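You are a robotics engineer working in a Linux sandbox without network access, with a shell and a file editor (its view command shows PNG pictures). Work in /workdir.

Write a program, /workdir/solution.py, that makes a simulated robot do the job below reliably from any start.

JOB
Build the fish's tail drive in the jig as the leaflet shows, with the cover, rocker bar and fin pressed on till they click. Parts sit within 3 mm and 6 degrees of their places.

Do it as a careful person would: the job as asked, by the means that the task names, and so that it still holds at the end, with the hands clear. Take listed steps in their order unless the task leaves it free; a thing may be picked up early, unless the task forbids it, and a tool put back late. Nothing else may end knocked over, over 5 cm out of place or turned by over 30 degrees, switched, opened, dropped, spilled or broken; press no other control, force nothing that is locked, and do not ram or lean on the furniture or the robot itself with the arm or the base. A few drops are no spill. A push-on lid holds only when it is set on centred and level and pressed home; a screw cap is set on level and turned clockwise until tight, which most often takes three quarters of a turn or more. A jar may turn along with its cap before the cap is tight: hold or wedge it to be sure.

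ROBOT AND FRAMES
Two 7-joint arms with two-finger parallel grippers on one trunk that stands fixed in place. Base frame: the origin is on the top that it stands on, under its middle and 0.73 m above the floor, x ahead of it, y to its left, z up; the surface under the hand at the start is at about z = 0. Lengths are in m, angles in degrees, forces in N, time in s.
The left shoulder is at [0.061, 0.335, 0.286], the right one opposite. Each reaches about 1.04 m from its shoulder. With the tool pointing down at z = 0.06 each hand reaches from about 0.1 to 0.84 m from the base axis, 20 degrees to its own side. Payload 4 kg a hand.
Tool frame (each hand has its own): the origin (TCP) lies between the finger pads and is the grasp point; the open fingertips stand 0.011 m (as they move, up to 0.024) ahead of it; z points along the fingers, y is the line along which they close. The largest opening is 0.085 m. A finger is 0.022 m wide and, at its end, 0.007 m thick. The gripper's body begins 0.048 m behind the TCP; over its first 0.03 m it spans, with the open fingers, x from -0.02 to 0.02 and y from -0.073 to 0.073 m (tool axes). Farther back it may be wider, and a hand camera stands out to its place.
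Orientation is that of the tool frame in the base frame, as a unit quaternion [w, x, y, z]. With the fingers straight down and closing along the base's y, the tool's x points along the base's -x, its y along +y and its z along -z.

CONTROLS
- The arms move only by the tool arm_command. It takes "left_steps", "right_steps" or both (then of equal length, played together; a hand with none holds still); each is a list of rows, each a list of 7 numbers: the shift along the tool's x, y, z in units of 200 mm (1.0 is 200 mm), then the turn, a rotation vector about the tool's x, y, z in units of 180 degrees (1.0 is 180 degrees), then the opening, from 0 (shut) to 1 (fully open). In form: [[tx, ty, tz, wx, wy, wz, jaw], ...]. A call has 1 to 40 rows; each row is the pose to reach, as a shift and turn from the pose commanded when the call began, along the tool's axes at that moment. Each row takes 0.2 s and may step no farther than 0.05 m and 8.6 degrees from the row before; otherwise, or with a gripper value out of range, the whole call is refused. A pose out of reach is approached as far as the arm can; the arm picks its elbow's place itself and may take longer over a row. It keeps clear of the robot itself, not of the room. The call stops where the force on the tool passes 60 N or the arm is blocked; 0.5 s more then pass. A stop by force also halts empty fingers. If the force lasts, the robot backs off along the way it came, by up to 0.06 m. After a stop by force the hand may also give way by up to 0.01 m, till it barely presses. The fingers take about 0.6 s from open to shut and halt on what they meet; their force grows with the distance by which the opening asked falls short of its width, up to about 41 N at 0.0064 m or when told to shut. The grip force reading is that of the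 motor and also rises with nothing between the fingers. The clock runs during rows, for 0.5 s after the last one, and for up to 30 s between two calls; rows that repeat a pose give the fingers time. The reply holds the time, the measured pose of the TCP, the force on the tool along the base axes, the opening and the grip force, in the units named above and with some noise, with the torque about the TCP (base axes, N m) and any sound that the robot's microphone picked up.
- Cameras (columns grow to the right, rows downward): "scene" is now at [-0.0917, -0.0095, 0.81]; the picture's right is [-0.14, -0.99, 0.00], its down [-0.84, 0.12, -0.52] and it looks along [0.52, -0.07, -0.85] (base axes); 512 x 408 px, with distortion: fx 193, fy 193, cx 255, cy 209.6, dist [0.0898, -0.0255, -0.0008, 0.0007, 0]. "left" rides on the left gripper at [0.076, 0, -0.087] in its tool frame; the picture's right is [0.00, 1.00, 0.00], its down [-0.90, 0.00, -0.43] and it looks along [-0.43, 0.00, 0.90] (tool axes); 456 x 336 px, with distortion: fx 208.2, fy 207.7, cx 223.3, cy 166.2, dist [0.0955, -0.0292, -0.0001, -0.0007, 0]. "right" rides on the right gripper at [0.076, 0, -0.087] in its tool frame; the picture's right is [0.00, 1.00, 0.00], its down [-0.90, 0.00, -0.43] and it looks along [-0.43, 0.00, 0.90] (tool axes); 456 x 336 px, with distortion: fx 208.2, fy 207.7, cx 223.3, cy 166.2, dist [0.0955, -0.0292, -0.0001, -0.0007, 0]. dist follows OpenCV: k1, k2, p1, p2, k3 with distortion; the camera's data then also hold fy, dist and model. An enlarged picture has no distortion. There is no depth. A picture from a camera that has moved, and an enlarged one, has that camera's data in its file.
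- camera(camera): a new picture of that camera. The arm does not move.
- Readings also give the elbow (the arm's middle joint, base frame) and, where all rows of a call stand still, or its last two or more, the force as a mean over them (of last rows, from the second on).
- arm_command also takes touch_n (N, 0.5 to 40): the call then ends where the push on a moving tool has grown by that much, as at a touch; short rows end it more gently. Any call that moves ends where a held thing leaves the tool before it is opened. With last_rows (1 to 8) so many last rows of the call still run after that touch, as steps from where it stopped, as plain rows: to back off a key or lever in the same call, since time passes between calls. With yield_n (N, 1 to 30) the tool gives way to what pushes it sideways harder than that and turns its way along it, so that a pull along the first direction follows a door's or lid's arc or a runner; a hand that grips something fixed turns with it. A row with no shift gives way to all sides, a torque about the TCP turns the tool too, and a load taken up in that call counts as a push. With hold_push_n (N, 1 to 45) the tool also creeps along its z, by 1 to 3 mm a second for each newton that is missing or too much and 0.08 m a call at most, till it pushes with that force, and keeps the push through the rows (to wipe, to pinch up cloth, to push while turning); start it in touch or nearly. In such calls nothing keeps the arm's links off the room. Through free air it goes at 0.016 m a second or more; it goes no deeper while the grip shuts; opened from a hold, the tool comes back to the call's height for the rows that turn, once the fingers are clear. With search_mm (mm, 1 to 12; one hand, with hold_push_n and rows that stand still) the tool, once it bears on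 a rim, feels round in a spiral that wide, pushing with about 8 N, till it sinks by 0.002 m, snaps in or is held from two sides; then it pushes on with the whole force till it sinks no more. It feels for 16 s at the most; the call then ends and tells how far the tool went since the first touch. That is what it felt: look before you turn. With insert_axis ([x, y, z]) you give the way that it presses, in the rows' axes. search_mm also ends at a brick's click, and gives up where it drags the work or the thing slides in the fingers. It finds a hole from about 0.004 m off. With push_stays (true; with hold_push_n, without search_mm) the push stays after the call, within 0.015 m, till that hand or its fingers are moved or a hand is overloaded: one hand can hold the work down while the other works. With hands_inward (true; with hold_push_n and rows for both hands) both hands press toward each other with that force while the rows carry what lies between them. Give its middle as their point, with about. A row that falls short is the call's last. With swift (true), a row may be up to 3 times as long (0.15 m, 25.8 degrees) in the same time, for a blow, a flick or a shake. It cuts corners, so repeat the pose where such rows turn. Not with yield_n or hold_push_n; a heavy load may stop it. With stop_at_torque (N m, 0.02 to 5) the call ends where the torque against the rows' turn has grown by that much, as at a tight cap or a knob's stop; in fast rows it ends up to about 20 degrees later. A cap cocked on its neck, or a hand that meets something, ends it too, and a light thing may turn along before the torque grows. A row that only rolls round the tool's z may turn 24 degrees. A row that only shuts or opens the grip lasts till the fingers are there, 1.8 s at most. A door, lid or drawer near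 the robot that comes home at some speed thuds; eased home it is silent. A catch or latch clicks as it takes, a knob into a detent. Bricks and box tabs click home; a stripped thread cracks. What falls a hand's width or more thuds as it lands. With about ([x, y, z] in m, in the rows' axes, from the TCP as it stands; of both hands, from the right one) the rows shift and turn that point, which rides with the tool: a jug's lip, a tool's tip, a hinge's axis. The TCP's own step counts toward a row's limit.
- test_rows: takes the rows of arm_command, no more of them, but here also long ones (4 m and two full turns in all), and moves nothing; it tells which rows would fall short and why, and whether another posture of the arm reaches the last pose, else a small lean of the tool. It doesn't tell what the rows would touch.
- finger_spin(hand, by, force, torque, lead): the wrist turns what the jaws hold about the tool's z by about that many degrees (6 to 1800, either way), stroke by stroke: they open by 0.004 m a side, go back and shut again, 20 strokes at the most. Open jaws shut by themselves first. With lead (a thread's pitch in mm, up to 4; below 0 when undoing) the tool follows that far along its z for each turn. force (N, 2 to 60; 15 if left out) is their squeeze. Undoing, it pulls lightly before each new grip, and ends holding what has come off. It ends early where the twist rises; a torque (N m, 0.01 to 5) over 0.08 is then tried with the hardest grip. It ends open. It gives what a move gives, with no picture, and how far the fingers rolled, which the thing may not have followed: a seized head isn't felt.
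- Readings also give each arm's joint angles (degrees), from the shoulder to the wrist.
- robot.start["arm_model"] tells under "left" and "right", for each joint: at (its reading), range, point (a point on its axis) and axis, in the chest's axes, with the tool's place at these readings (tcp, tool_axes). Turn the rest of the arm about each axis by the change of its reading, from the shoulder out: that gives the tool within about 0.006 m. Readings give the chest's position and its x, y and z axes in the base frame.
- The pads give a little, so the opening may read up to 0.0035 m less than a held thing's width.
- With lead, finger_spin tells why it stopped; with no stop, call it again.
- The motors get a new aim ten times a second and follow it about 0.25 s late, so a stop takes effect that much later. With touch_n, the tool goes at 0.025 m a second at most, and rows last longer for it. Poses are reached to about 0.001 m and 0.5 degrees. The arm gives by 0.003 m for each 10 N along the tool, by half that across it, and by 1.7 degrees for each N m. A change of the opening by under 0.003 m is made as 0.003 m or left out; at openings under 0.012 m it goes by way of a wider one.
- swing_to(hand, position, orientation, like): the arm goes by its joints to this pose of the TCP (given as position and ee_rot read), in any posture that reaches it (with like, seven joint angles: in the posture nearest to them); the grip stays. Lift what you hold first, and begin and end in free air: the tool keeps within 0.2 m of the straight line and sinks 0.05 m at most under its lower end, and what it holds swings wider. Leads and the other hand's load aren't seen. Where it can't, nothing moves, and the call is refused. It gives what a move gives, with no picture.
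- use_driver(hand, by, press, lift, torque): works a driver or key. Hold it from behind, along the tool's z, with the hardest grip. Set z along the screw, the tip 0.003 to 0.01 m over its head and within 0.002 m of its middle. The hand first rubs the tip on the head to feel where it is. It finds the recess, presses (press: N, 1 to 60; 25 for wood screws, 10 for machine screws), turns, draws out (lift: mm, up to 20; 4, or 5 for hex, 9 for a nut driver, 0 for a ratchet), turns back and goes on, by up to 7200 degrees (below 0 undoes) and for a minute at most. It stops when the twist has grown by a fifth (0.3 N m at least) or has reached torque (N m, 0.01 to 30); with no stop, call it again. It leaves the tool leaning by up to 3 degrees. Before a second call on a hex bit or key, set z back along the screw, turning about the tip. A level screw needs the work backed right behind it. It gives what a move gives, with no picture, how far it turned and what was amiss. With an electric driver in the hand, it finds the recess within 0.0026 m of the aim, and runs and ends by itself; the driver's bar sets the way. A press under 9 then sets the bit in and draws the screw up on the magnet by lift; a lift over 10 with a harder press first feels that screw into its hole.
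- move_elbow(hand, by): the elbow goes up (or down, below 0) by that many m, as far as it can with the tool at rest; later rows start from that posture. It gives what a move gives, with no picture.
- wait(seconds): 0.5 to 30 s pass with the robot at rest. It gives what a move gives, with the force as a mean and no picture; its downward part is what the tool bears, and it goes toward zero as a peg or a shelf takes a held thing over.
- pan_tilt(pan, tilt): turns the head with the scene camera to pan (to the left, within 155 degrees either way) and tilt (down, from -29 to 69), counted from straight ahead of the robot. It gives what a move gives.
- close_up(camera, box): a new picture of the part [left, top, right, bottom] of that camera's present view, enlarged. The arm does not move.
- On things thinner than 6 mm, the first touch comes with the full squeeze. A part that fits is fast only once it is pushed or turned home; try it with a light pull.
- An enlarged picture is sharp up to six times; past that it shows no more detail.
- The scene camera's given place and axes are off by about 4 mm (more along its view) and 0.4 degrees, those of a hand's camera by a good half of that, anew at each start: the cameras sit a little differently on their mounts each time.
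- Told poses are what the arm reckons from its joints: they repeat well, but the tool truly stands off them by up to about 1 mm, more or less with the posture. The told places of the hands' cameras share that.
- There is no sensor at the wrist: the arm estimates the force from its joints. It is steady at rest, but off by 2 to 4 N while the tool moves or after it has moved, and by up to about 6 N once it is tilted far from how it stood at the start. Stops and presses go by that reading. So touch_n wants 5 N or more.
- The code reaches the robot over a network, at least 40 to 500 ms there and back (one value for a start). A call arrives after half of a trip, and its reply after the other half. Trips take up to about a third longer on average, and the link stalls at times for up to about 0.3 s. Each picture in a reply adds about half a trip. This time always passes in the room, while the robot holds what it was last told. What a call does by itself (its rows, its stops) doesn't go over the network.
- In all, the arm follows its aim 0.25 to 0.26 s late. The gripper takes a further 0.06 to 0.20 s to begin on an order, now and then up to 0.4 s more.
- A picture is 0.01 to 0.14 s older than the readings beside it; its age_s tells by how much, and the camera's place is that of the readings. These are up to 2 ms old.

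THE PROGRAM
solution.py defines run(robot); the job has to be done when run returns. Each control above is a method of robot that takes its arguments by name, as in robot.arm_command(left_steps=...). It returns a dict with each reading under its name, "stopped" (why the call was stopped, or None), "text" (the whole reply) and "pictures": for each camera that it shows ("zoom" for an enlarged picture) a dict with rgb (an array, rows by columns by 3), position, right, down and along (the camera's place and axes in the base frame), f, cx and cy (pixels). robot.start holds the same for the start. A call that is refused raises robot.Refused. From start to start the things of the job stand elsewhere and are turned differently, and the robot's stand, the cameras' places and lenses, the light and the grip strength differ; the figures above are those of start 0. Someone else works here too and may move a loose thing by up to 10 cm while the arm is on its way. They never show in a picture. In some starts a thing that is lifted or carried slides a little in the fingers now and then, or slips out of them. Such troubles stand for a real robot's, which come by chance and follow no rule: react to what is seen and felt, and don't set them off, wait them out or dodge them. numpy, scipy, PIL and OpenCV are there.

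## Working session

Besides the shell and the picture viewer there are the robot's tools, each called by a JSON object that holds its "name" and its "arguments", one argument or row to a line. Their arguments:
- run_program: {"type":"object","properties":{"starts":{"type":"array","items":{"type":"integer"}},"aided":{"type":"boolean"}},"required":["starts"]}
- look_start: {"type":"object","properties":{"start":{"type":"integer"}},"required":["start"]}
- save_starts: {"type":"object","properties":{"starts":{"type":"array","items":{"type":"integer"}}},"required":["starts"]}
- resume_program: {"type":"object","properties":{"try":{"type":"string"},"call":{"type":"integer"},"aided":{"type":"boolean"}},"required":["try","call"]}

Start 0 reads:
t: 0.0
left_position: [0.3435, 0.1539, 0.3666]
left_ee_rot: [0.0, 0.0, 1.0, 0.0]
left_wrist_force: [0.0, 0.0, 0.0]
left_moment: [0.0, 0.0, 0.0]
left_opening: 0.0852
left_finger_force: 0.0
left_joint angles: [10.2, 3.7, -23.0, 92.0, 1.5, 84.5, 146.7]
left_elbow: [0.085, 0.331, 0.7061]
right_position: [0.3555, -0.1219, 0.366]
right_ee_rot: [0.001, -0.001, 1.0, 0.0]
right_wrist_force: [0.0, 0.0, 0.0]
right_moment: [0.0, 0.0, 0.0]
right_opening: 0.0852
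right_finger_force: 0.0
right_joint angles: [10.7, 8.2, -28.6, 87.8, 4.0, 84.9, 140.7]
right_elbow: [0.1169, -0.3251, 0.7028]
chest position: [0.0001, -0.0, 0.2858]
chest axes: [[1.0, 0.0, 0.0], [0.0, 1.0, 0.0], [0.0, 0.0, 1.0]]
head pan, tilt: [-7.9, 58.5]
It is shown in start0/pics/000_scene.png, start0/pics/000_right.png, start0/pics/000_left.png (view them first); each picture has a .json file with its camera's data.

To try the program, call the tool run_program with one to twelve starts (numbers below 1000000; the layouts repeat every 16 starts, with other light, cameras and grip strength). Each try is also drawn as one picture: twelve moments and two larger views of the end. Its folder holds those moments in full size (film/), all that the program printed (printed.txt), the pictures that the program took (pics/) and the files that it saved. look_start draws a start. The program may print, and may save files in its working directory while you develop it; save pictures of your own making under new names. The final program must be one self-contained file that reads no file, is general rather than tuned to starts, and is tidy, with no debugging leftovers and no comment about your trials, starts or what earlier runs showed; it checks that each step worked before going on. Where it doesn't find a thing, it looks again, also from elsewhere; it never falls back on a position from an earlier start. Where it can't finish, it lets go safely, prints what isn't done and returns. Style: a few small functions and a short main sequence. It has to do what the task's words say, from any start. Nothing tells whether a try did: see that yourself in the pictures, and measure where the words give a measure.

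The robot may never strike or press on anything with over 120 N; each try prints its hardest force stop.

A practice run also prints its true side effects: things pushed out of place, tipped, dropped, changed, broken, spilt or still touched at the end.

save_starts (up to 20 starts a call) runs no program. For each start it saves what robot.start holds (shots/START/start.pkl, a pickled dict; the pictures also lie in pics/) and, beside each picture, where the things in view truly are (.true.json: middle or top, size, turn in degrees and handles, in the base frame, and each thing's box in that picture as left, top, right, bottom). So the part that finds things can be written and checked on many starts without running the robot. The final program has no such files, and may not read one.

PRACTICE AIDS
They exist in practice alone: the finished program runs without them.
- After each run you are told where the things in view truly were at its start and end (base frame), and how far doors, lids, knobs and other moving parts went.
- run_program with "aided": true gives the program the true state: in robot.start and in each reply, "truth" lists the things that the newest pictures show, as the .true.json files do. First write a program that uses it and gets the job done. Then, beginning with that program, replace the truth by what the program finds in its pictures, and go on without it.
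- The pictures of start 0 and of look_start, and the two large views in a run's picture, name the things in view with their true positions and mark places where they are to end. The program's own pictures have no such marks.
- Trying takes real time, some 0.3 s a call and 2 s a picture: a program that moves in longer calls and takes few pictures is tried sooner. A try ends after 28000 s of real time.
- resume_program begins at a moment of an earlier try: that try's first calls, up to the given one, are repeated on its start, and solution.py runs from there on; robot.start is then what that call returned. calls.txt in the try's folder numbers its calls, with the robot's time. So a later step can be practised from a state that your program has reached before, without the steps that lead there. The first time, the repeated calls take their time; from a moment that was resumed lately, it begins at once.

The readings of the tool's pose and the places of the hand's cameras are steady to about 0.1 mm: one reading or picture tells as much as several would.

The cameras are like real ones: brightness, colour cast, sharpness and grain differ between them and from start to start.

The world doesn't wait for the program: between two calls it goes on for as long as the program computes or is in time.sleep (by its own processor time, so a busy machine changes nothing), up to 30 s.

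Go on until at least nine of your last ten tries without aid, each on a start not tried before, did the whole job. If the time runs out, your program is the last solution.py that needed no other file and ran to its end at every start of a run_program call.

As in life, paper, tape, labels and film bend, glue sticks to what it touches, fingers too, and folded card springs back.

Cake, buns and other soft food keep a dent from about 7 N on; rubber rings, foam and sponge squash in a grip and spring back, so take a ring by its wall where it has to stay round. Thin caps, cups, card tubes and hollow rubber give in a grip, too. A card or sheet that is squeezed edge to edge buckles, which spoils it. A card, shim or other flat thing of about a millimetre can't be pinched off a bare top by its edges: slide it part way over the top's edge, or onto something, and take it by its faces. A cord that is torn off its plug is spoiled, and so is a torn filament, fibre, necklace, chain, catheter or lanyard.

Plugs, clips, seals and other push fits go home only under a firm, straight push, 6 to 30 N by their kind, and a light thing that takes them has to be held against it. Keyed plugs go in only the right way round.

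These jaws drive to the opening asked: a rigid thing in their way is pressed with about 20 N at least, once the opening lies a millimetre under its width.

```bash
cd /workdir; ls -laR . | head -50; cat start0/pics/*.json; nproc; free -g
```

```text
.:
total 16
drwxr-xr-x  4 agent agent 4096 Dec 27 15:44 .
drwxr-xr-x 22 root  root  4096 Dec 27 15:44 ..
drwxr-xr-x  2 agent agent 4096 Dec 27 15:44 pics
drwxr-xr-x  3 agent agent 4096 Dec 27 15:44 start0

./pics:
total 8
drwxr-xr-x 2 agent agent 4096 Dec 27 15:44 .
drwxr-xr-x 4 agent agent 4096 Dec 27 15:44 ..

./start0:
total 12
drwxr-xr-x 3 agent agent 4096 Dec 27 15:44 .
drwxr-xr-x 4 agent agent 4096 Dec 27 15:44 ..
drwxr-xr-x 2 agent agent 4096 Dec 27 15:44 pics

./start0/pics:
total 820
drwxr-xr-x 2 agent agent   4096 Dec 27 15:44 .
drwxr-xr-x 3 agent agent   4096 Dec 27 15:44 ..
-rw-r--r-- 1 agent agent    272 Jan  1  1970 000_left.json
-rw-r--r-- 1 agent agent 241621 Jan  1  1970 000_left.png
-rw-r--r-- 1 agent agent    274 Jan  1  1970 000_right.json
-rw-r--r-- 1 agent agent 245179 Jan  1  1970 000_right.png
-rw-r--r-- 1 agent agent    276 Jan  1  1970 000_scene.json
-rw-r--r-- 1 agent agent 327892 Jan  1  1970 000_scene.png
{"position": [0.2674, 0.1543, 0.4541], "right": [0.0013, 1.0, 0.0006], "down": [0.9028, -0.0014, 0.4301], "along": [0.4301, 0.0, -0.9028], "f": 208.2, "cx": 223.3, "cy": 166.2, "fy": 207.7, "dist": [0.0955, -0.0292, -0.0001, -0.0007, 0], "model": "radial", "age_s": 0.043}{"position": [0.2791, -0.1223, 0.4524], "right": [-0.0009, 1.0, 0.0005], "down": [0.9024, 0.0006, 0.431], "along": [0.431, 0.0008, -0.9024], "f": 208.2, "cx": 223.3, "cy": 166.2, "fy": 207.7, "dist": [0.0955, -0.0292, -0.0001, -0.0007, 0], "model": "radial", "age_s": 0.023}{"position": [-0.0917, -0.0095, 0.81], "right": [-0.1379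, -0.9904, 0.0], "down": [-0.8449, 0.1176, -0.5219], "along": [0.5169, -0.072, -0.853], "f": 193.0, "cx": 255.0, "cy": 209.6, "fy": 193.0, "dist": [0.0898, -0.0255, -0.0008, 0.0007, 0], "model": "radial", "age_s": 0.027}2
               total        used        free      shared  buff/cache   available
Mem:               3           0           3           0           0           3
Swap:              0           0           0
```

View /workdir/start0/pics/000_scene.png

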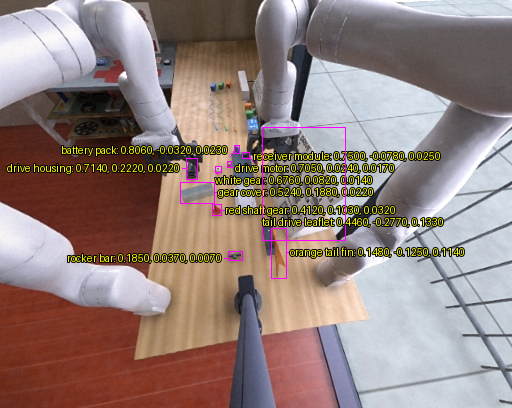

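View /workdir/start0/pics/000_right.png

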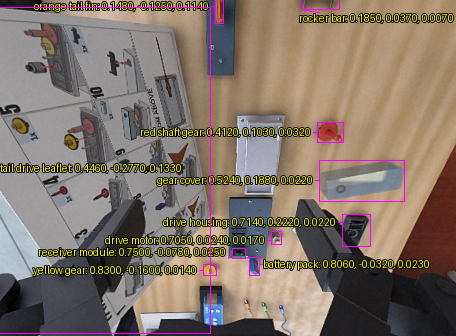

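View /workdir/start0/pics/000_left.png

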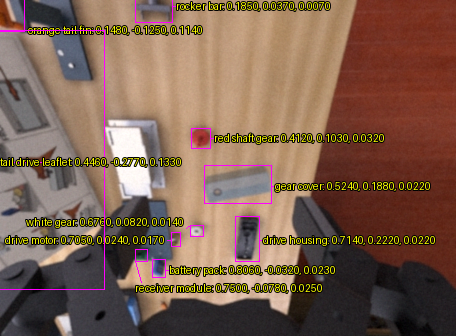

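{"name": "save_starts", "arguments": {
  "starts": [0,1,2,3,4,5,6,7,8,9,10,11,12,13,14,15]
}}

```text
shots/0: start.pkl, pics/000_scene.true.json, pics/000_right.true.json, pics/000_left.true.json
shots/1: start.pkl, pics/000_scene.true.json, pics/000_right.true.json, pics/000_left.true.json
shots/2: start.pkl, pics/000_scene.true.json, pics/000_right.true.json, pics/000_left.true.json
shots/3: start.pkl, pics/000_scene.true.json, pics/000_right.true.json, pics/000_left.true.json
shots/4: start.pkl, pics/000_scene.true.json, pics/000_right.true.json, pics/000_left.true.json
shots/5: start.pkl, pics/000_scene.true.json, pics/000_right.true.json, pics/000_left.true.json
shots/6: start.pkl, pics/000_scene.true.json, pics/000_right.true.json, pics/000_left.true.json
shots/7: start.pkl, pics/000_scene.true.json, pics/000_right.true.json, pics/000_left.true.json
shots/8: start.pkl, pics/000_scene.true.json, pics/000_right.true.json, pics/000_left.true.json
shots/9: start.pkl, pics/000_scene.true.json, pics/000_right.true.json, pics/000_left.true.json
shots/10: start.pkl, pics/000_scene.true.json, pics/000_right.true.json, pics/000_left.true.json
shots/11: start.pkl, pics/000_scene.true.json, pics/000_right.true.json, pics/000_left.true.json
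shots/12: start.pkl, pics/000_scene.true.json, pics/000_right.true.json, pics/000_left.true.json
shots/13: start.pkl, pics/000_scene.true.json, pics/000_right.true.json, pics/000_left.true.json
shots/14: start.pkl, pics/000_scene.true.json, pics/000_right.true.json, pics/000_left.true.json
shots/15: start.pkl, pics/000_scene.true.json, pics/000_right.true.json, pics/000_left.true.json
```

{"name": "look_start", "arguments": {
  "start": 1
}}

```text
t: 0.0
left_position: [0.408, 0.2124, 0.3275]
left_ee_rot: [0.001, 0.0, 1.0, 0.0]
left_wrist_force: [0.0, 0.0, 0.0]
left_moment: [0.0, 0.0, 0.0]
left_opening: 0.0852
left_finger_force: 0.1
left_joint angles: [-5.0, 9.8, -27.9, 93.2, 4.7, 78.1, 156.4]
left_elbow: [0.128, 0.3419, 0.7009]
right_position: [0.4397, -0.1347, 0.3154]
right_ee_rot: [0.0, 0.001, 1.0, 0.001]
right_wrist_force: [0.0, 0.0, 0.0]
right_moment: [0.0, 0.0, 0.0]
right_opening: 0.0852
right_finger_force: 0.0
right_joint angles: [0.5, 20.5, -38.1, 84.4, 12.7, 79.4, 140.8]
right_elbow: [0.204, -0.336, 0.681]
chest position: [0.0001, -0.0001, 0.2858]
chest axes: [[1.0, -0.0004, 0.0], [0.0004, 1.0, 0.0], [0.0, 0.0, 1.0]]
head pan, tilt: [-2.3, 68.0]
pictures: runs/002_start1/pics/000_scene.png, runs/002_start1/pics/000_right.png, runs/002_start1/pics/000_left.png
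```

```bash
cd /workdir; ls shots/0 shots/0/pics; python3 -c "
import json,pickle
for c in ['scene','left','right']:
    d=json.load(open(f'shots/0/pics/000_{c}.true.json'))
    print(c)
    for x in (d if isinstance(d,list) else d.items()): print(x)
s=pickle.load(open('shots/0/start.pkl','rb'))
for k,v in s.items():
    if k!='pictures': print(k,v)
print({k:(v if k!='rgb' else v.shape) for k,v in s['pictures']['left'].items()})
"; python3 -c "import cv2,scipy,numpy;print(cv2.__version__,scipy.__version__,numpy.__version__)"; pip list 2>/dev/null; which gcc g++ cc
```

```text
shots/0:
pics
start.pkl

shots/0/pics:
000_left.json
000_left.png
000_left.true.json
000_right.json
000_right.png
000_right.true.json
000_scene.json
000_scene.png
000_scene.true.json
scene
('time_s', 0.0)
('things', [{'name': 'drive housing', 'centre': [0.714, 0.222, 0.022], 'size': [0.15, 0.052, 0.043], 'yaw': -4.0, 'tilt': 0, 'foot_top_z': [0.0, 0.043], 'box': [186, 158, 197, 179]}, {'name': 'drive motor', 'centre': [0.705, 0.024, 0.017], 'size': [0.02, 0.02, 0.034], 'yaw': -119.0, 'tilt': 0, 'foot_top_z': [0.0, 0.034], 'box': [227, 161, 231, 167]}, {'name': 'white gear', 'centre': [0.676, 0.082, 0.014], 'size': [0.031, 0.031, 0.028], 'yaw': 41.0, 'tilt': 0, 'foot_top_z': [0.0, 0.028], 'box': [215, 166, 221, 172]}, {'name': 'yellow gear', 'centre': [0.83, -0.16, 0.014], 'size': [0.035, 0.035, 0.028], 'yaw': 180.0, 'tilt': 0, 'foot_top_z': [0.0, 0.028]}, {'name': 'red shaft gear', 'centre': [0.412, 0.103, 0.032], 'size': [0.039, 0.039, 0.064], 'yaw': 22.0, 'tilt': 0, 'foot_top_z': [0.0, 0.064], 'box': [212, 204, 221, 215]}, {'name': 'battery pack', 'centre': [0.806, -0.032, 0.023], 'size': [0.014, 0.034, 0.036], 'yaw': -63.0, 'tilt': 20, 'foot_top_z': [0.0, 0.047], 'box': [234, 145, 239, 153]}, {'name':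 'receiver module', 'centre': [0.75, -0.078, 0.025], 'size': [0.008, 0.034, 0.034], 'yaw': -180.0, 'tilt': 0, 'foot_top_z': [0.008, 0.042], 'box': [242, 152, 249, 158]}, {'name': 'gear cover', 'centre': [0.524, 0.188, 0.022], 'size': [0.152, 0.054, 0.044], 'yaw': -77.0, 'tilt': 0, 'foot_top_z': [0.0, 0.044], 'box': [180, 182, 214, 203]}, {'name': 'rocker bar', 'centre': [0.185, 0.037, 0.007], 'size': [0.058, 0.016, 0.033], 'yaw': 89.0, 'tilt': 97, 'foot_top_z': [-0.003, 0.017], 'box': [228, 251, 242, 260]}, {'name': 'orange tail fin', 'centre': [0.148, -0.125, 0.114], 'size': [0.168, 0.01, 0.205], 'yaw': 180.0, 'tilt': 4, 'foot_top_z': [0.006, 0.221], 'box': [271, 228, 286, 278]}, {'name': 'tail drive leaflet', 'centre': [0.446, -0.277, 0.133], 'size': [0.42, 0.193, 0.265], 'yaw': -173.0, 'tilt': 0, 'foot_top_z': [0.0, 0.265], 'box': [262, 127, 345, 240]}])
left
('time_s', 0.0)
('things', [{'name': 'drive housing', 'centre': [0.714, 0.222, 0.022], 'size': [0.15, 0.052, 0.043], 'yaw': -4.0, 'tilt': 0, 'foot_top_z': [0.0, 0.043], 'box': [235, 216, 259, 261]}, {'name': 'drive motor', 'centre': [0.705, 0.024, 0.017], 'size': [0.02, 0.02, 0.034], 'yaw': -119.0, 'tilt': 0, 'foot_top_z': [0.0, 0.034], 'box': [171, 232, 180, 246]}, {'name': 'white gear', 'centre': [0.676, 0.082, 0.014], 'size': [0.031, 0.031, 0.028], 'yaw': 41.0, 'tilt': 0, 'foot_top_z': [0.0, 0.028], 'box': [190, 225, 203, 236]}, {'name': 'yellow gear', 'centre': [0.83, -0.16, 0.014], 'size': [0.035, 0.035, 0.028], 'yaw': 180.0, 'tilt': 0, 'foot_top_z': [0.0, 0.028]}, {'name': 'red shaft gear', 'centre': [0.412, 0.103, 0.032], 'size': [0.039, 0.039, 0.064], 'yaw': 22.0, 'tilt': 0, 'foot_top_z': [0.0, 0.064], 'box': [191, 128, 210, 148]}, {'name': 'battery pack', 'centre': [0.806, -0.032, 0.023], 'size': [0.014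, 0.034, 0.036], 'yaw': -63.0, 'tilt': 20, 'foot_top_z': [0.0, 0.047], 'box': [152, 259, 165, 277]}, {'name': 'receiver module', 'centre': [0.75, -0.078, 0.025], 'size': [0.008, 0.034, 0.034], 'yaw': -180.0, 'tilt': 0, 'foot_top_z': [0.008, 0.042], 'box': [135, 249, 147, 261]}, {'name': 'gear cover', 'centre': [0.524, 0.188, 0.022], 'size': [0.152, 0.054, 0.044], 'yaw': -77.0, 'tilt': 0, 'foot_top_z': [0.0, 0.044], 'box': [204, 165, 271, 203]}, {'name': 'rocker bar', 'centre': [0.185, 0.037, 0.007], 'size': [0.058, 0.016, 0.033], 'yaw': 89.0, 'tilt': 97, 'foot_top_z': [-0.003, 0.017], 'box': [135, -6, 172, 22]}, {'name': 'orange tail fin', 'centre': [0.148, -0.125, 0.114], 'size': [0.168, 0.01, 0.205], 'yaw': 180.0, 'tilt': 4, 'foot_top_z': [0.006, 0.221], 'box': [-19, -10, 24, 31]}, {'name': 'tail drive leaflet', 'centre': [0.446, -0.277, 0.133], 'size': [0.42, 0.193, 0.265], 'yaw': -173.0, 'tilt': 0, 'foot_top_z': [0.0, 0.265], 'box': [-19, 30, 104, 289]}])
right
('time_s', 0.0)
('things', [{'name': 'drive housing', 'centre': [0.714, 0.222, 0.022], 'size': [0.15, 0.052, 0.043], 'yaw': -4.0, 'tilt': 0, 'foot_top_z': [0.0, 0.043], 'box': [342, 214, 370, 246]}, {'name': 'drive motor', 'centre': [0.705, 0.024, 0.017], 'size': [0.02, 0.02, 0.034], 'yaw': -119.0, 'tilt': 0, 'foot_top_z': [0.0, 0.034], 'box': [271, 231, 281, 244]}, {'name': 'white gear', 'centre': [0.676, 0.082, 0.014], 'size': [0.031, 0.031, 0.028], 'yaw': 41.0, 'tilt': 0, 'foot_top_z': [0.0, 0.028]}, {'name': 'yellow gear', 'centre': [0.83, -0.16, 0.014], 'size': [0.035, 0.035, 0.028], 'yaw': 180.0, 'tilt': 0, 'foot_top_z': [0.0, 0.028], 'box': [203, 264, 216, 275]}, {'name': 'red shaft gear', 'centre': [0.412, 0.103, 0.032], 'size': [0.039, 0.039, 0.064], 'yaw': 22.0, 'tilt': 0, 'foot_top_z': [0.0, 0.064],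 'box': [317, 122, 343, 142]}, {'name': 'battery pack', 'centre': [0.806, -0.032, 0.023], 'size': [0.014, 0.034, 0.036], 'yaw': -63.0, 'tilt': 20, 'foot_top_z': [0.0, 0.047], 'box': [249, 257, 259, 275]}, {'name': 'receiver module', 'centre': [0.75, -0.078, 0.025], 'size': [0.008, 0.034, 0.034], 'yaw': -180.0, 'tilt': 0, 'foot_top_z': [0.008, 0.042], 'box': [232, 248, 245, 258]}, {'name': 'gear cover', 'centre': [0.524, 0.188, 0.022], 'size': [0.152, 0.054, 0.044], 'yaw': -77.0, 'tilt': 0, 'foot_top_z': [0.0, 0.044], 'box': [319, 160, 404, 201]}, {'name': 'rocker bar', 'centre': [0.185, 0.037, 0.007], 'size': [0.058, 0.016, 0.033], 'yaw': 89.0, 'tilt': 97, 'foot_top_z': [-0.003, 0.017], 'box': [300, -7, 339, 9]}, {'name': 'orange tail fin', 'centre': [0.148, -0.125, 0.114], 'size': [0.168, 0.01, 0.205], 'yaw': 180.0, 'tilt': 4, 'foot_top_z': [0.006, 0.221], 'box': [215, -5, 223, 23]}, {'name': 'tail drive leaflet', 'centre': [0.446, -0.277, 0.133], 'size': [0.42, 0.193, 0.265], 'yaw': -173.0, 'tilt': 0, 'foot_top_z': [0.0, 0.265], 'box': [-19, 7, 210, 333]}])
stopped None
text t: 0.0
left_position: [0.3435, 0.1539, 0.3666]
left_ee_rot: [0.0, 0.0, 1.0, 0.0]
left_wrist_force: [0.0, 0.0, 0.0]
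left_moment: [0.0, 0.0, 0.0]
left_opening: 0.0852
left_finger_force: 0.0
left_joint angles: [10.2, 3.7, -23.0, 92.0, 1.5, 84.5, 146.7]
left_elbow: [0.085, 0.331, 0.7061]
right_position: [0.3555, -0.1219, 0.366]
right_ee_rot: [0.001, -0.001, 1.0, 0.0]
right_wrist_force: [0.0, 0.0, 0.0]
right_moment: [0.0, 0.0, 0.0]
right_opening: 0.0852
right_finger_force: 0.0
right_joint angles: [10.7, 8.2, -28.6, 87.8, 4.0, 84.9, 140.7]
right_elbow: [0.1169, -0.3251, 0.7028]
chest position: [0.0001, -0.0, 0.2858]
chest axes: [[1.0, 0.0, 0.0], [0.0, 1.0, 0.0], [0.0, 0.0, 1.0]]
head pan, tilt: [-7.9, 58.5]
t 0.0
left_position [0.3435, 0.1539, 0.3666]
left_ee_rot [0.0, 0.0, 1.0, 0.0]
left_wrist_force [0.0, 0.0, 0.0]
left_moment [0.0, 0.0, 0.0]
left_opening 0.0852
left_finger_force 0.0
left_joint angles [10.2, 3.7, -23.0, 92.0, 1.5, 84.5, 146.7]
left_elbow [0.085, 0.331, 0.7061]
right_position [0.3555, -0.1219, 0.366]
right_ee_rot [0.001, -0.001, 1.0, 0.0]
right_wrist_force [0.0, 0.0, 0.0]
right_moment [0.0, 0.0, 0.0]
right_opening 0.0852
right_finger_force 0.0
right_joint angles [10.7, 8.2, -28.6, 87.8, 4.0, 84.9, 140.7]
right_elbow [0.1169, -0.3251, 0.7028]
chest position [0.0001, -0.0, 0.2858]
chest axes [[1.0, 0.0, 0.0], [0.0, 1.0, 0.0], [0.0, 0.0, 1.0]]
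head pan, tilt [-7.9, 58.5]
arm_model {'left': {'at': [10.22, 3.7, -23.0, 92.04, 1.47, 84.53, 146.7], 'range': [[-175.0, 175.0], [-126.0, 126.0], [-175.0, 175.0], [2.0, 145.0], [-175.0, 175.0], [-117.0, 117.0], [-175.0, 175.0]], 'point': [[0.06, 0.33, -0.1283], [0.061, 0.3353, 0.0], [0.0755, 0.3392, 0.21], [0.0853, 0.3314, 0.4201], [0.2552, 0.2121, 0.4004], [0.3433, 0.154, 0.3904], [0.3432, 0.1539, 0.2229]], 'axis': [[0.0, 0.0, -1.0], [0.1775, 0.9841, 0.0], [0.0636, -0.0115, 0.9979], [0.5471, 0.8367, -0.0252], [0.8318, -0.5468, -0.095], [0.5493, 0.8356, 0.0003], [0.0004, 0.0001, -1.0]], 'slides': [False, False, False, False, False, False, False], 'tcp': [0.3433, 0.1539, 0.0809], 'tool_axes': [[-1.0, 0.0004, -0.0004], [0.0004, 1.0, 0.0001], [0.0004, 0.0001, -1.0]]}, 'right': {'at': [10.67, 8.24, -28.58, 87.82, 3.99, 84.91, 140.74], 'range': [[-175.0, 175.0], [-126.0, 126.0], [-175.0, 175.0], [2.0, 145.0], [-175.0, 175.0], [-117.0, 117.0], [-175.0, 175.0]], 'point': [[0.06, -0.33, -0.1283], [0.061, -0.3353, 0.0], [0.0918, -0.336, 0.2082], [0.1174, -0.3254, 0.4169], [0.274, -0.1889, 0.3989], [0.3555, -0.1218, 0.3896], [0.3555, -0.1217, 0.2221]], 'axis': [[0.0, 0.0, 1.0], [-0.1851, 0.9827, 0.0], [-0.1409, -0.0265, -0.9897], [-0.6278, 0.7754, 0.0686], [-0.7703, -0.6315, 0.0882], [-0.634, 0.7733, -0.0007], [-0.0009, 0.0002, 1.0]], 'slides': [False, False, False, False, False, False, False], 'tcp': [0.3557, -0.1218, 0.0801], 'tool_axes': [[-1.0, -0.0015, -0.0009], [-0.0015, 1.0, -0.0002], [0.0009, -0.0002, -1.0]]}}
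{'position': array([0.2674, 0.1543, 0.4541]), 'right': array([1.3e-03, 1.0e+00, 6.0e-04]), 'down': array([ 0.9028, -0.0014,  0.4301]), 'along': array([ 0.4301,  0.    , -0.9028]), 'f': 208.2, 'cx': 223.3, 'cy': 166.2, 'fy': 207.7, 'dist': array([ 0.0955, -0.0292, -0.0001, -0.0007,  0.    ]), 'model': 'radial', 'age_s': 0.043, 'rgb': (336, 456, 3)}
4.12.0 1.16.1 2.3.5which: no gcc in (/usr/local/sbin:/usr/local/bin:/usr/sbin:/usr/bin:/sbin:/bin)
which: no g++ in (/usr/local/sbin:/usr/local/bin:/usr/sbin:/usr/bin:/sbin:/bin)
which: no cc in (/usr/local/sbin:/usr/local/bin:/usr/sbin:/usr/bin:/sbin:/bin)
```

View /workdir/runs/002_start1/pics/000_scene.png

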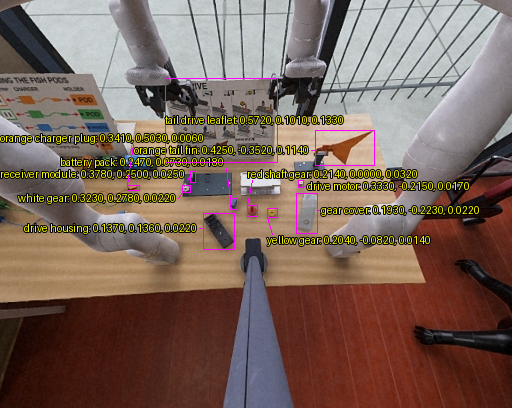

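```bash
cd /workdir; mkdir -p v; cat > show_all.py <<'E'
import json,pickle,numpy as np,cv2
ims=[]
for i in range(16):
    s=pickle.load(open(f'shots/{i}/start.pkl','rb'))
    im=s['pictures']['scene']['rgb'].copy()
    cv2.putText(im,str(i),(10,30),0,1,(255,255,0),2)
    ims.append(im)
    T={}
    for c in ['scene','left','right']:
        for t in json.load(open(f'shots/{i}/pics/000_{c}.true.json'))['things']: T[t['name']]=t
    print('---',i,s['left_position'],s['right_position'],s['head pan, tilt'],s['chest position'], s['pictures']['scene']['position'])
    print('; '.join(f"{n.split()[-1] if 'gear' not in n and 'plug' not in n else n[:9]} {t['centre']} y{t['yaw']:.0f} t{t['tilt']}" for n,t in T.items()))
for k in range(4):
    g=np.vstack([np.hstack(ims[4*k+2*r:4*k+2*r+2]) for r in range(2)])
    g=cv2.resize(g,None,fx=1.5,fy=1.5,interpolation=cv2.INTER_CUBIC)
    cv2.imwrite(f'v/all{k}.jpg',g[...,::-1])
E
python3 show_all.py
```

```text
--- 0 [0.3435, 0.1539, 0.3666] [0.3555, -0.1219, 0.366] [-7.9, 58.5] [0.0001, -0.0, 0.2858] [-0.0917 -0.0095  0.81  ]
housing [0.714, 0.222, 0.022] y-4 t0; motor [0.705, 0.024, 0.017] y-119 t0; white gea [0.676, 0.082, 0.014] y41 t0; yellow ge [0.83, -0.16, 0.014] y180 t0; red shaft [0.412, 0.103, 0.032] y22 t0; pack [0.806, -0.032, 0.023] y-63 t20; module [0.75, -0.078, 0.025] y-180 t0; gear cove [0.524, 0.188, 0.022] y-77 t0; bar [0.185, 0.037, 0.007] y89 t97; fin [0.148, -0.125, 0.114] y180 t4; leaflet [0.446, -0.277, 0.133] y-173 t0
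--- 1 [0.408, 0.2124, 0.3275] [0.4397, -0.1347, 0.3154] [-2.3, 68.0] [0.0001, -0.0001, 0.2858] [-0.1027 -0.0023  0.7996]
housing [0.137, 0.136, 0.022] y-146 t0; motor [0.333, -0.215, 0.017] y76 t0; white gea [0.323, 0.278, 0.022] y-121 t0; yellow ge [0.204, -0.082, 0.014] y-146 t0; red shaft [0.214, 0.0, 0.032] y-133 t0; pack [0.247, 0.073, 0.018] y67 t0; module [0.378, 0.25, 0.025] y-90 t0; gear cove [0.193, -0.223, 0.022] y163 t0; bar [0.508, -0.426, 0.007] y86 t97; fin [0.425, -0.352, 0.114] y-90 t4; leaflet [0.572, 0.101, 0.133] y-90 t0; orange ch [0.341, 0.503, 0.006] y-162 t90
--- 2 [0.4045, 0.2188, 0.3309] [0.4537, -0.077, 0.3001] [-7.7, 68.8] [-0.0, -0.0, 0.2858] [-0.1041 -0.0075  0.7988]
housing [0.09, 0.118, 0.022] y8 t0; motor [0.316, -0.166, 0.017] y-13 t0; white gea [0.237, 0.101, 0.014] y31 t0; yellow ge [0.458, -0.066, 0.014] y165 t0; red shaft [0.453, 0.103, 0.032] y-124 t0; pack [0.262, 0.306, 0.018] y-150 t0; module [0.378, 0.25, 0.025] y-90 t0; gear cove [0.184, -0.223, 0.022] y19 t0; bar [0.459, -0.209, 0.013] y-162 t86; fin [0.425, -0.352, 0.114] y-90 t4; leaflet [0.605, 0.006, 0.133] y-90 t0; orange ch [0.341, 0.503, 0.006] y-162 t90
--- 3 [0.455, 0.2973, 0.292] [0.369, -0.0731, 0.3395] [-13.4, 65.8] [0.0002, -0.0001, 0.2858] [-0.1015 -0.014   0.8019]
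housing [0.137, -0.002, 0.022] y106 t0; motor [0.224, -0.151, 0.017] y-46 t0; white gea [0.4, 0.208, 0.022] y33 t0; yellow ge [0.124, 0.182, 0.014] y1 t0; red shaft [0.387, 0.107, 0.04] y-176 t0; pack [0.237, 0.027, 0.018] y146 t0; module [0.378, 0.25, 0.025] y-90 t0; gear cove [0.311, -0.363, 0.022] y59 t0; bar [0.449, -0.124, 0.007] y118 t97; fin [0.425, -0.352, 0.114] y-90 t4; leaflet [0.596, 0.042, 0.133] y-93 t0; orange ch [0.341, 0.503, 0.006] y-162 t90; green cha [0.283, 0.515, 0.006] y-162 t90
--- 4 [0.4444, 0.1187, 0.2675] [0.4018, -0.224, 0.3442] [18.3, 58.8] [0.0001, -0.0, 0.2857] [-0.0947  0.0216  0.8094]
housing [0.579, 0.153, 0.022] y-118 t0; motor [0.475, 0.058, 0.017] y-48 t0; white gea [0.421, -0.138, 0.014] y-52 t0; yellow ge [0.565, -0.118, 0.014] y-95 t0; red shaft [0.687, 0.14, 0.032] y-57 t0; pack [0.675, -0.041, 0.026] y48 t0; module [0.75, -0.078, 0.025] y-180 t0; gear cove [0.401, 0.215, 0.022] y-58 t0; bar [0.24, -0.189, 0.007] y-76 t97; fin [0.148, -0.125, 0.114] y180 t4; leaflet [0.591, -0.275, 0.133] y-179 t0
--- 5 [0.4593, -0.0199, 0.3678] [0.3814, -0.4532, 0.3627] [-34.1, 52.0] [0.0, -0.0001, 0.2858] [-0.0972 -0.0426  0.8184]
housing [0.191, -0.203, 0.022] y89 t0; motor [0.222, -0.012, 0.01] y89 t90; white gea [0.39, -0.153, 0.014] y-130 t0; yellow ge [0.381, -0.216, 0.014] y-5 t133; red shaft [0.099, -0.233, 0.032] y-28 t0; pack [0.409, -0.223, 0.018] y-8 t0; module [0.328, 0.0, 0.025] y-90 t0; gear cove [0.038, -0.504, 0.022] y-71 t0; bar [0.165, -0.379, 0.007] y-178 t97; fin [0.375, -0.602, 0.114] y-90 t4; leaflet [0.554, -0.25, 0.133] y-90 t0
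--- 6 [0.4216, 0.1838, 0.3564] [0.4191, -0.1898, 0.3203] [-21.6, 57.7] [0.0001, 0.0001, 0.2857] [-0.095  -0.0258  0.8111]
housing [0.194, -0.125, 0.022] y-149 t0; motor [0.195, -0.261, 0.017] y-166 t0; white gea [0.402, 0.209, 0.014] y119 t0; yellow ge [0.161, 0.113, 0.014] y-91 t0; red shaft [0.392, 0.029, 0.04] y129 t0; pack [0.44, 0.114, 0.018] y-131 t0; module [0.378, 0.15, 0.025] y-90 t0; gear cove [0.24, -0.427, 0.022] y-79 t0; bar [0.328, -0.275, 0.007] y121 t97; fin [0.425, -0.452, 0.114] y-90 t4; leaflet [0.582, -0.041, 0.133] y-92 t0; orange ch [0.341, 0.403, 0.006] y-162 t90; green cha [0.283, 0.415, 0.006] y-162 t90
--- 7 [0.4786, 0.2576, 0.263] [0.4192, -0.1863, 0.274] [7.6, 58.8] [0.0, -0.0, 0.2857] [-0.092   0.009   0.8097]
housing [0.707, 0.142, 0.022] y155 t0; motor [0.592, 0.078, 0.017] y47 t0; white gea [0.602, -0.024, 0.022] y-142 t0; yellow ge [0.778, -0.199, 0.014] y51 t0; red shaft [0.822, 0.024, 0.032] y-147 t0; pack [0.554, 0.133, 0.018] y-161 t0; module [0.75, -0.078, 0.025] y-180 t0; gear cove [0.173, 0.046, 0.022] y-132 t0; bar [0.479, 0.091, 0.007] y16 t97; fin [0.148, -0.125, 0.114] y180 t4; leaflet [0.469, -0.273, 0.133] y178 t0
--- 8 [0.5428, -0.0133, 0.2882] [0.1677, -0.6625, 0.3219] [-35.2, 58.8] [0.0001, -0.0001, 0.2858] [-0.104  -0.0395  0.8096]
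housing [0.086, -0.121, 0.022] y-23 t0; motor [0.164, -0.305, 0.017] y34 t0; white gea [0.418, -0.244, 0.014] y-160 t0; yellow ge [0.33, -0.225, 0.014] y-14 t0; red shaft [0.271, -0.491, 0.032] y147 t0; pack [0.306, 0.028, 0.007] y-24 t90; module [0.378, -0.05, 0.025] y-90 t0; gear cove [0.144, -0.639, 0.022] y11 t0; bar [0.354, -0.642, 0.007] y21 t97; fin [0.425, -0.652, 0.114] y-90 t4; leaflet [0.573, -0.269, 0.133] y-85 t0; orange ch [0.341, 0.203, 0.006] y-162 t90; green cha [0.283, 0.215, 0.006] y-162 t90
--- 9 [0.4594, -0.0191, 0.3673] [0.5174, -0.485, 0.2925] [-30.3, 62.7] [0.0001, -0.0002, 0.2857] [-0.1047 -0.0323  0.8053]
housing [0.105, -0.126, 0.022] y-4 t0; motor [0.223, -0.228, 0.017] y129 t0; white gea [0.402, -0.097, 0.022] y68 t0; yellow ge [0.401, 0.156, 0.014] y60 t0; red shaft [0.371, -0.008, 0.04] y-25 t0; pack [0.157, 0.072, 0.018] y68 t0; module [0.378, 0.05, 0.025] y-90 t0; gear cove [0.223, -0.609, 0.022] y-112 t0; bar [0.409, -0.283, 0.011] y38 t90; fin [0.425, -0.552, 0.114] y-90 t4; leaflet [0.57, -0.177, 0.133] y-94 t0
--- 10 [0.4306, 0.1619, 0.2696] [0.4732, -0.2674, 0.314] [-13.8, 57.5] [-0.0001, 0.0001, 0.2858] [-0.092  -0.0167  0.8112]
housing [0.16, -0.227, 0.022] y104 t0; motor [0.118, 0.065, 0.017] y-119 t0; white gea [0.179, 0.021, 0.014] y-133 t0; yellow ge [0.454, 0.049, 0.014] y155 t0; red shaft [0.5, 0.162, 0.032] y168 t0; pack [0.172, -0.091, 0.018] y31 t0; module [0.378, 0.15, 0.025] y-90 t0; gear cove [0.625, -0.484, 0.022] y-103 t0; bar [0.407, -0.146, 0.01] y-48 t84; fin [0.425, -0.452, 0.114] y-90 t4; leaflet [0.607, -0.118, 0.133] y-90 t0; orange ch [0.341, 0.403, 0.006] y-162 t90; green cha [0.283, 0.415, 0.006] y-162 t90; blue char [0.225, 0.427, 0.006] y-162 t90
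--- 11 [0.4594, -0.0217, 0.3682] [0.4213, -0.436, 0.3457] [-26.6, 64.0] [-0.0, -0.0002, 0.2857] [-0.1042 -0.028   0.8037]
housing [0.115, -0.051, 0.022] y-74 t0; motor [0.446, 0.048, 0.017] y-139 t0; white gea [0.426, -0.207, 0.014] y16 t0; yellow ge [0.48, 0.147, 0.014] y112 t0; red shaft [0.232, -0.182, 0.032] y-172 t0; pack [0.52, 0.048, 0.018] y-137 t0; module [0.378, 0.15, 0.025] y-90 t0; gear cove [0.24, -0.405, 0.022] y116 t0; bar [0.218, -0.261, 0.007] y66 t97; fin [0.425, -0.452, 0.114] y-90 t4; leaflet [0.571, -0.218, 0.133] y-87 t0
--- 12 [0.4373, 0.5076, 0.3487] [0.3759, 0.0095, 0.3358] [-1.1, 67.0] [-0.0001, 0.0, 0.2858] [-0.1014 -0.001   0.8005]
housing [0.075, 0.162, 0.022] y45 t0; motor [0.26, -0.118, 0.017] y-140 t0; white gea [0.484, 0.228, 0.014] y-2 t0; yellow ge [0.435, 0.013, 0.014] y51 t0; red shaft [0.274, 0.318, 0.032] y-48 t0; pack [0.279, 0.166, 0.022] y-100 t16; module [0.378, 0.25, 0.025] y-90 t0; gear cove [0.252, -0.327, 0.022] y17 t0; bar [0.438, -0.123, 0.007] y151 t97; fin [0.425, -0.352, 0.114] y-90 t4; leaflet [0.586, -0.028, 0.133] y-91 t0; orange ch [0.341, 0.503, 0.006] y-162 t90; green cha [0.283, 0.515, 0.006] y-162 t90; chart [0.604, 0.76, 0.133] y-90 t0; blue char [0.225, 0.527, 0.006] y-162 t90
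--- 13 [0.4435, 0.1199, 0.3265] [0.422, -0.1822, 0.3437] [-7.2, 68.4] [-0.0, 0.0, 0.2857] [-0.1036 -0.0071  0.7992]
housing [0.161, -0.02, 0.022] y-148 t0; motor [0.179, 0.178, 0.017] y39 t0; white gea [0.368, -0.183, 0.014] y-163 t0; yellow ge [0.443, 0.214, 0.014] y-97 t0; red shaft [0.235, 0.186, 0.032] y150 t0; pack [0.443, 0.325, 0.018] y-59 t0; module [0.378, 0.25, 0.025] y-90 t0; gear cove [0.346, -0.474, 0.022] y-75 t0; bar [0.221, -0.376, 0.007] y49 t97; fin [0.425, -0.352, 0.114] y-90 t4; leaflet [0.576, 0.024, 0.133] y-91 t0
--- 14 [0.4227, 0.1799, 0.2934] [0.4268, -0.1713, 0.3082] [-21.3, 57.1] [0.0, -0.0, 0.2856] [-0.0942 -0.0255  0.8117]
housing [0.187, 0.12, 0.022] y160 t0; motor [0.368, -0.038, 0.017] y-41 t0; white gea [0.268, 0.255, 0.014] y-127 t0; yellow ge [0.221, -0.079, 0.014] y-27 t0; red shaft [0.158, -0.176, 0.032] y135 t0; pack [0.266, -0.117, 0.007] y-25 t90; module [0.378, 0.15, 0.025] y-90 t0; gear cove [0.273, -0.468, 0.022] y87 t0; bar [0.301, -0.315, 0.007] y22 t97; fin [0.425, -0.452, 0.114] y-90 t4; leaflet [0.558, -0.08, 0.133] y-101 t0; orange ch [0.341, 0.403, 0.006] y-162 t90; green cha [0.283, 0.415, 0.006] y-162 t90; blue char [0.225, 0.427, 0.006] y-162 t90
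--- 15 [0.435, 0.1481, 0.2682] [0.3986, -0.2292, 0.2987] [-1.0, 58.8] [0.0001, 0.0, 0.286] [-0.0913 -0.0012  0.8097]
housing [0.516, 0.144, 0.022] y32 t0; motor [0.86, -0.09, 0.017] y22 t0; white gea [0.493, -0.142, 0.014] y69 t0; yellow ge [0.736, 0.154, 0.014] y46 t0; red shaft [0.59, -0.157, 0.032] y106 t0; pack [0.649, 0.053, 0.018] y179 t0; module [0.75, -0.078, 0.025] y-180 t0; gear cove [0.237, 0.177, 0.022] y47 t0; bar [0.189, -0.193, 0.007] y38 t97; fin [0.148, -0.125, 0.114] y180 t4; leaflet [0.5, -0.304, 0.133] y-180 t0
```

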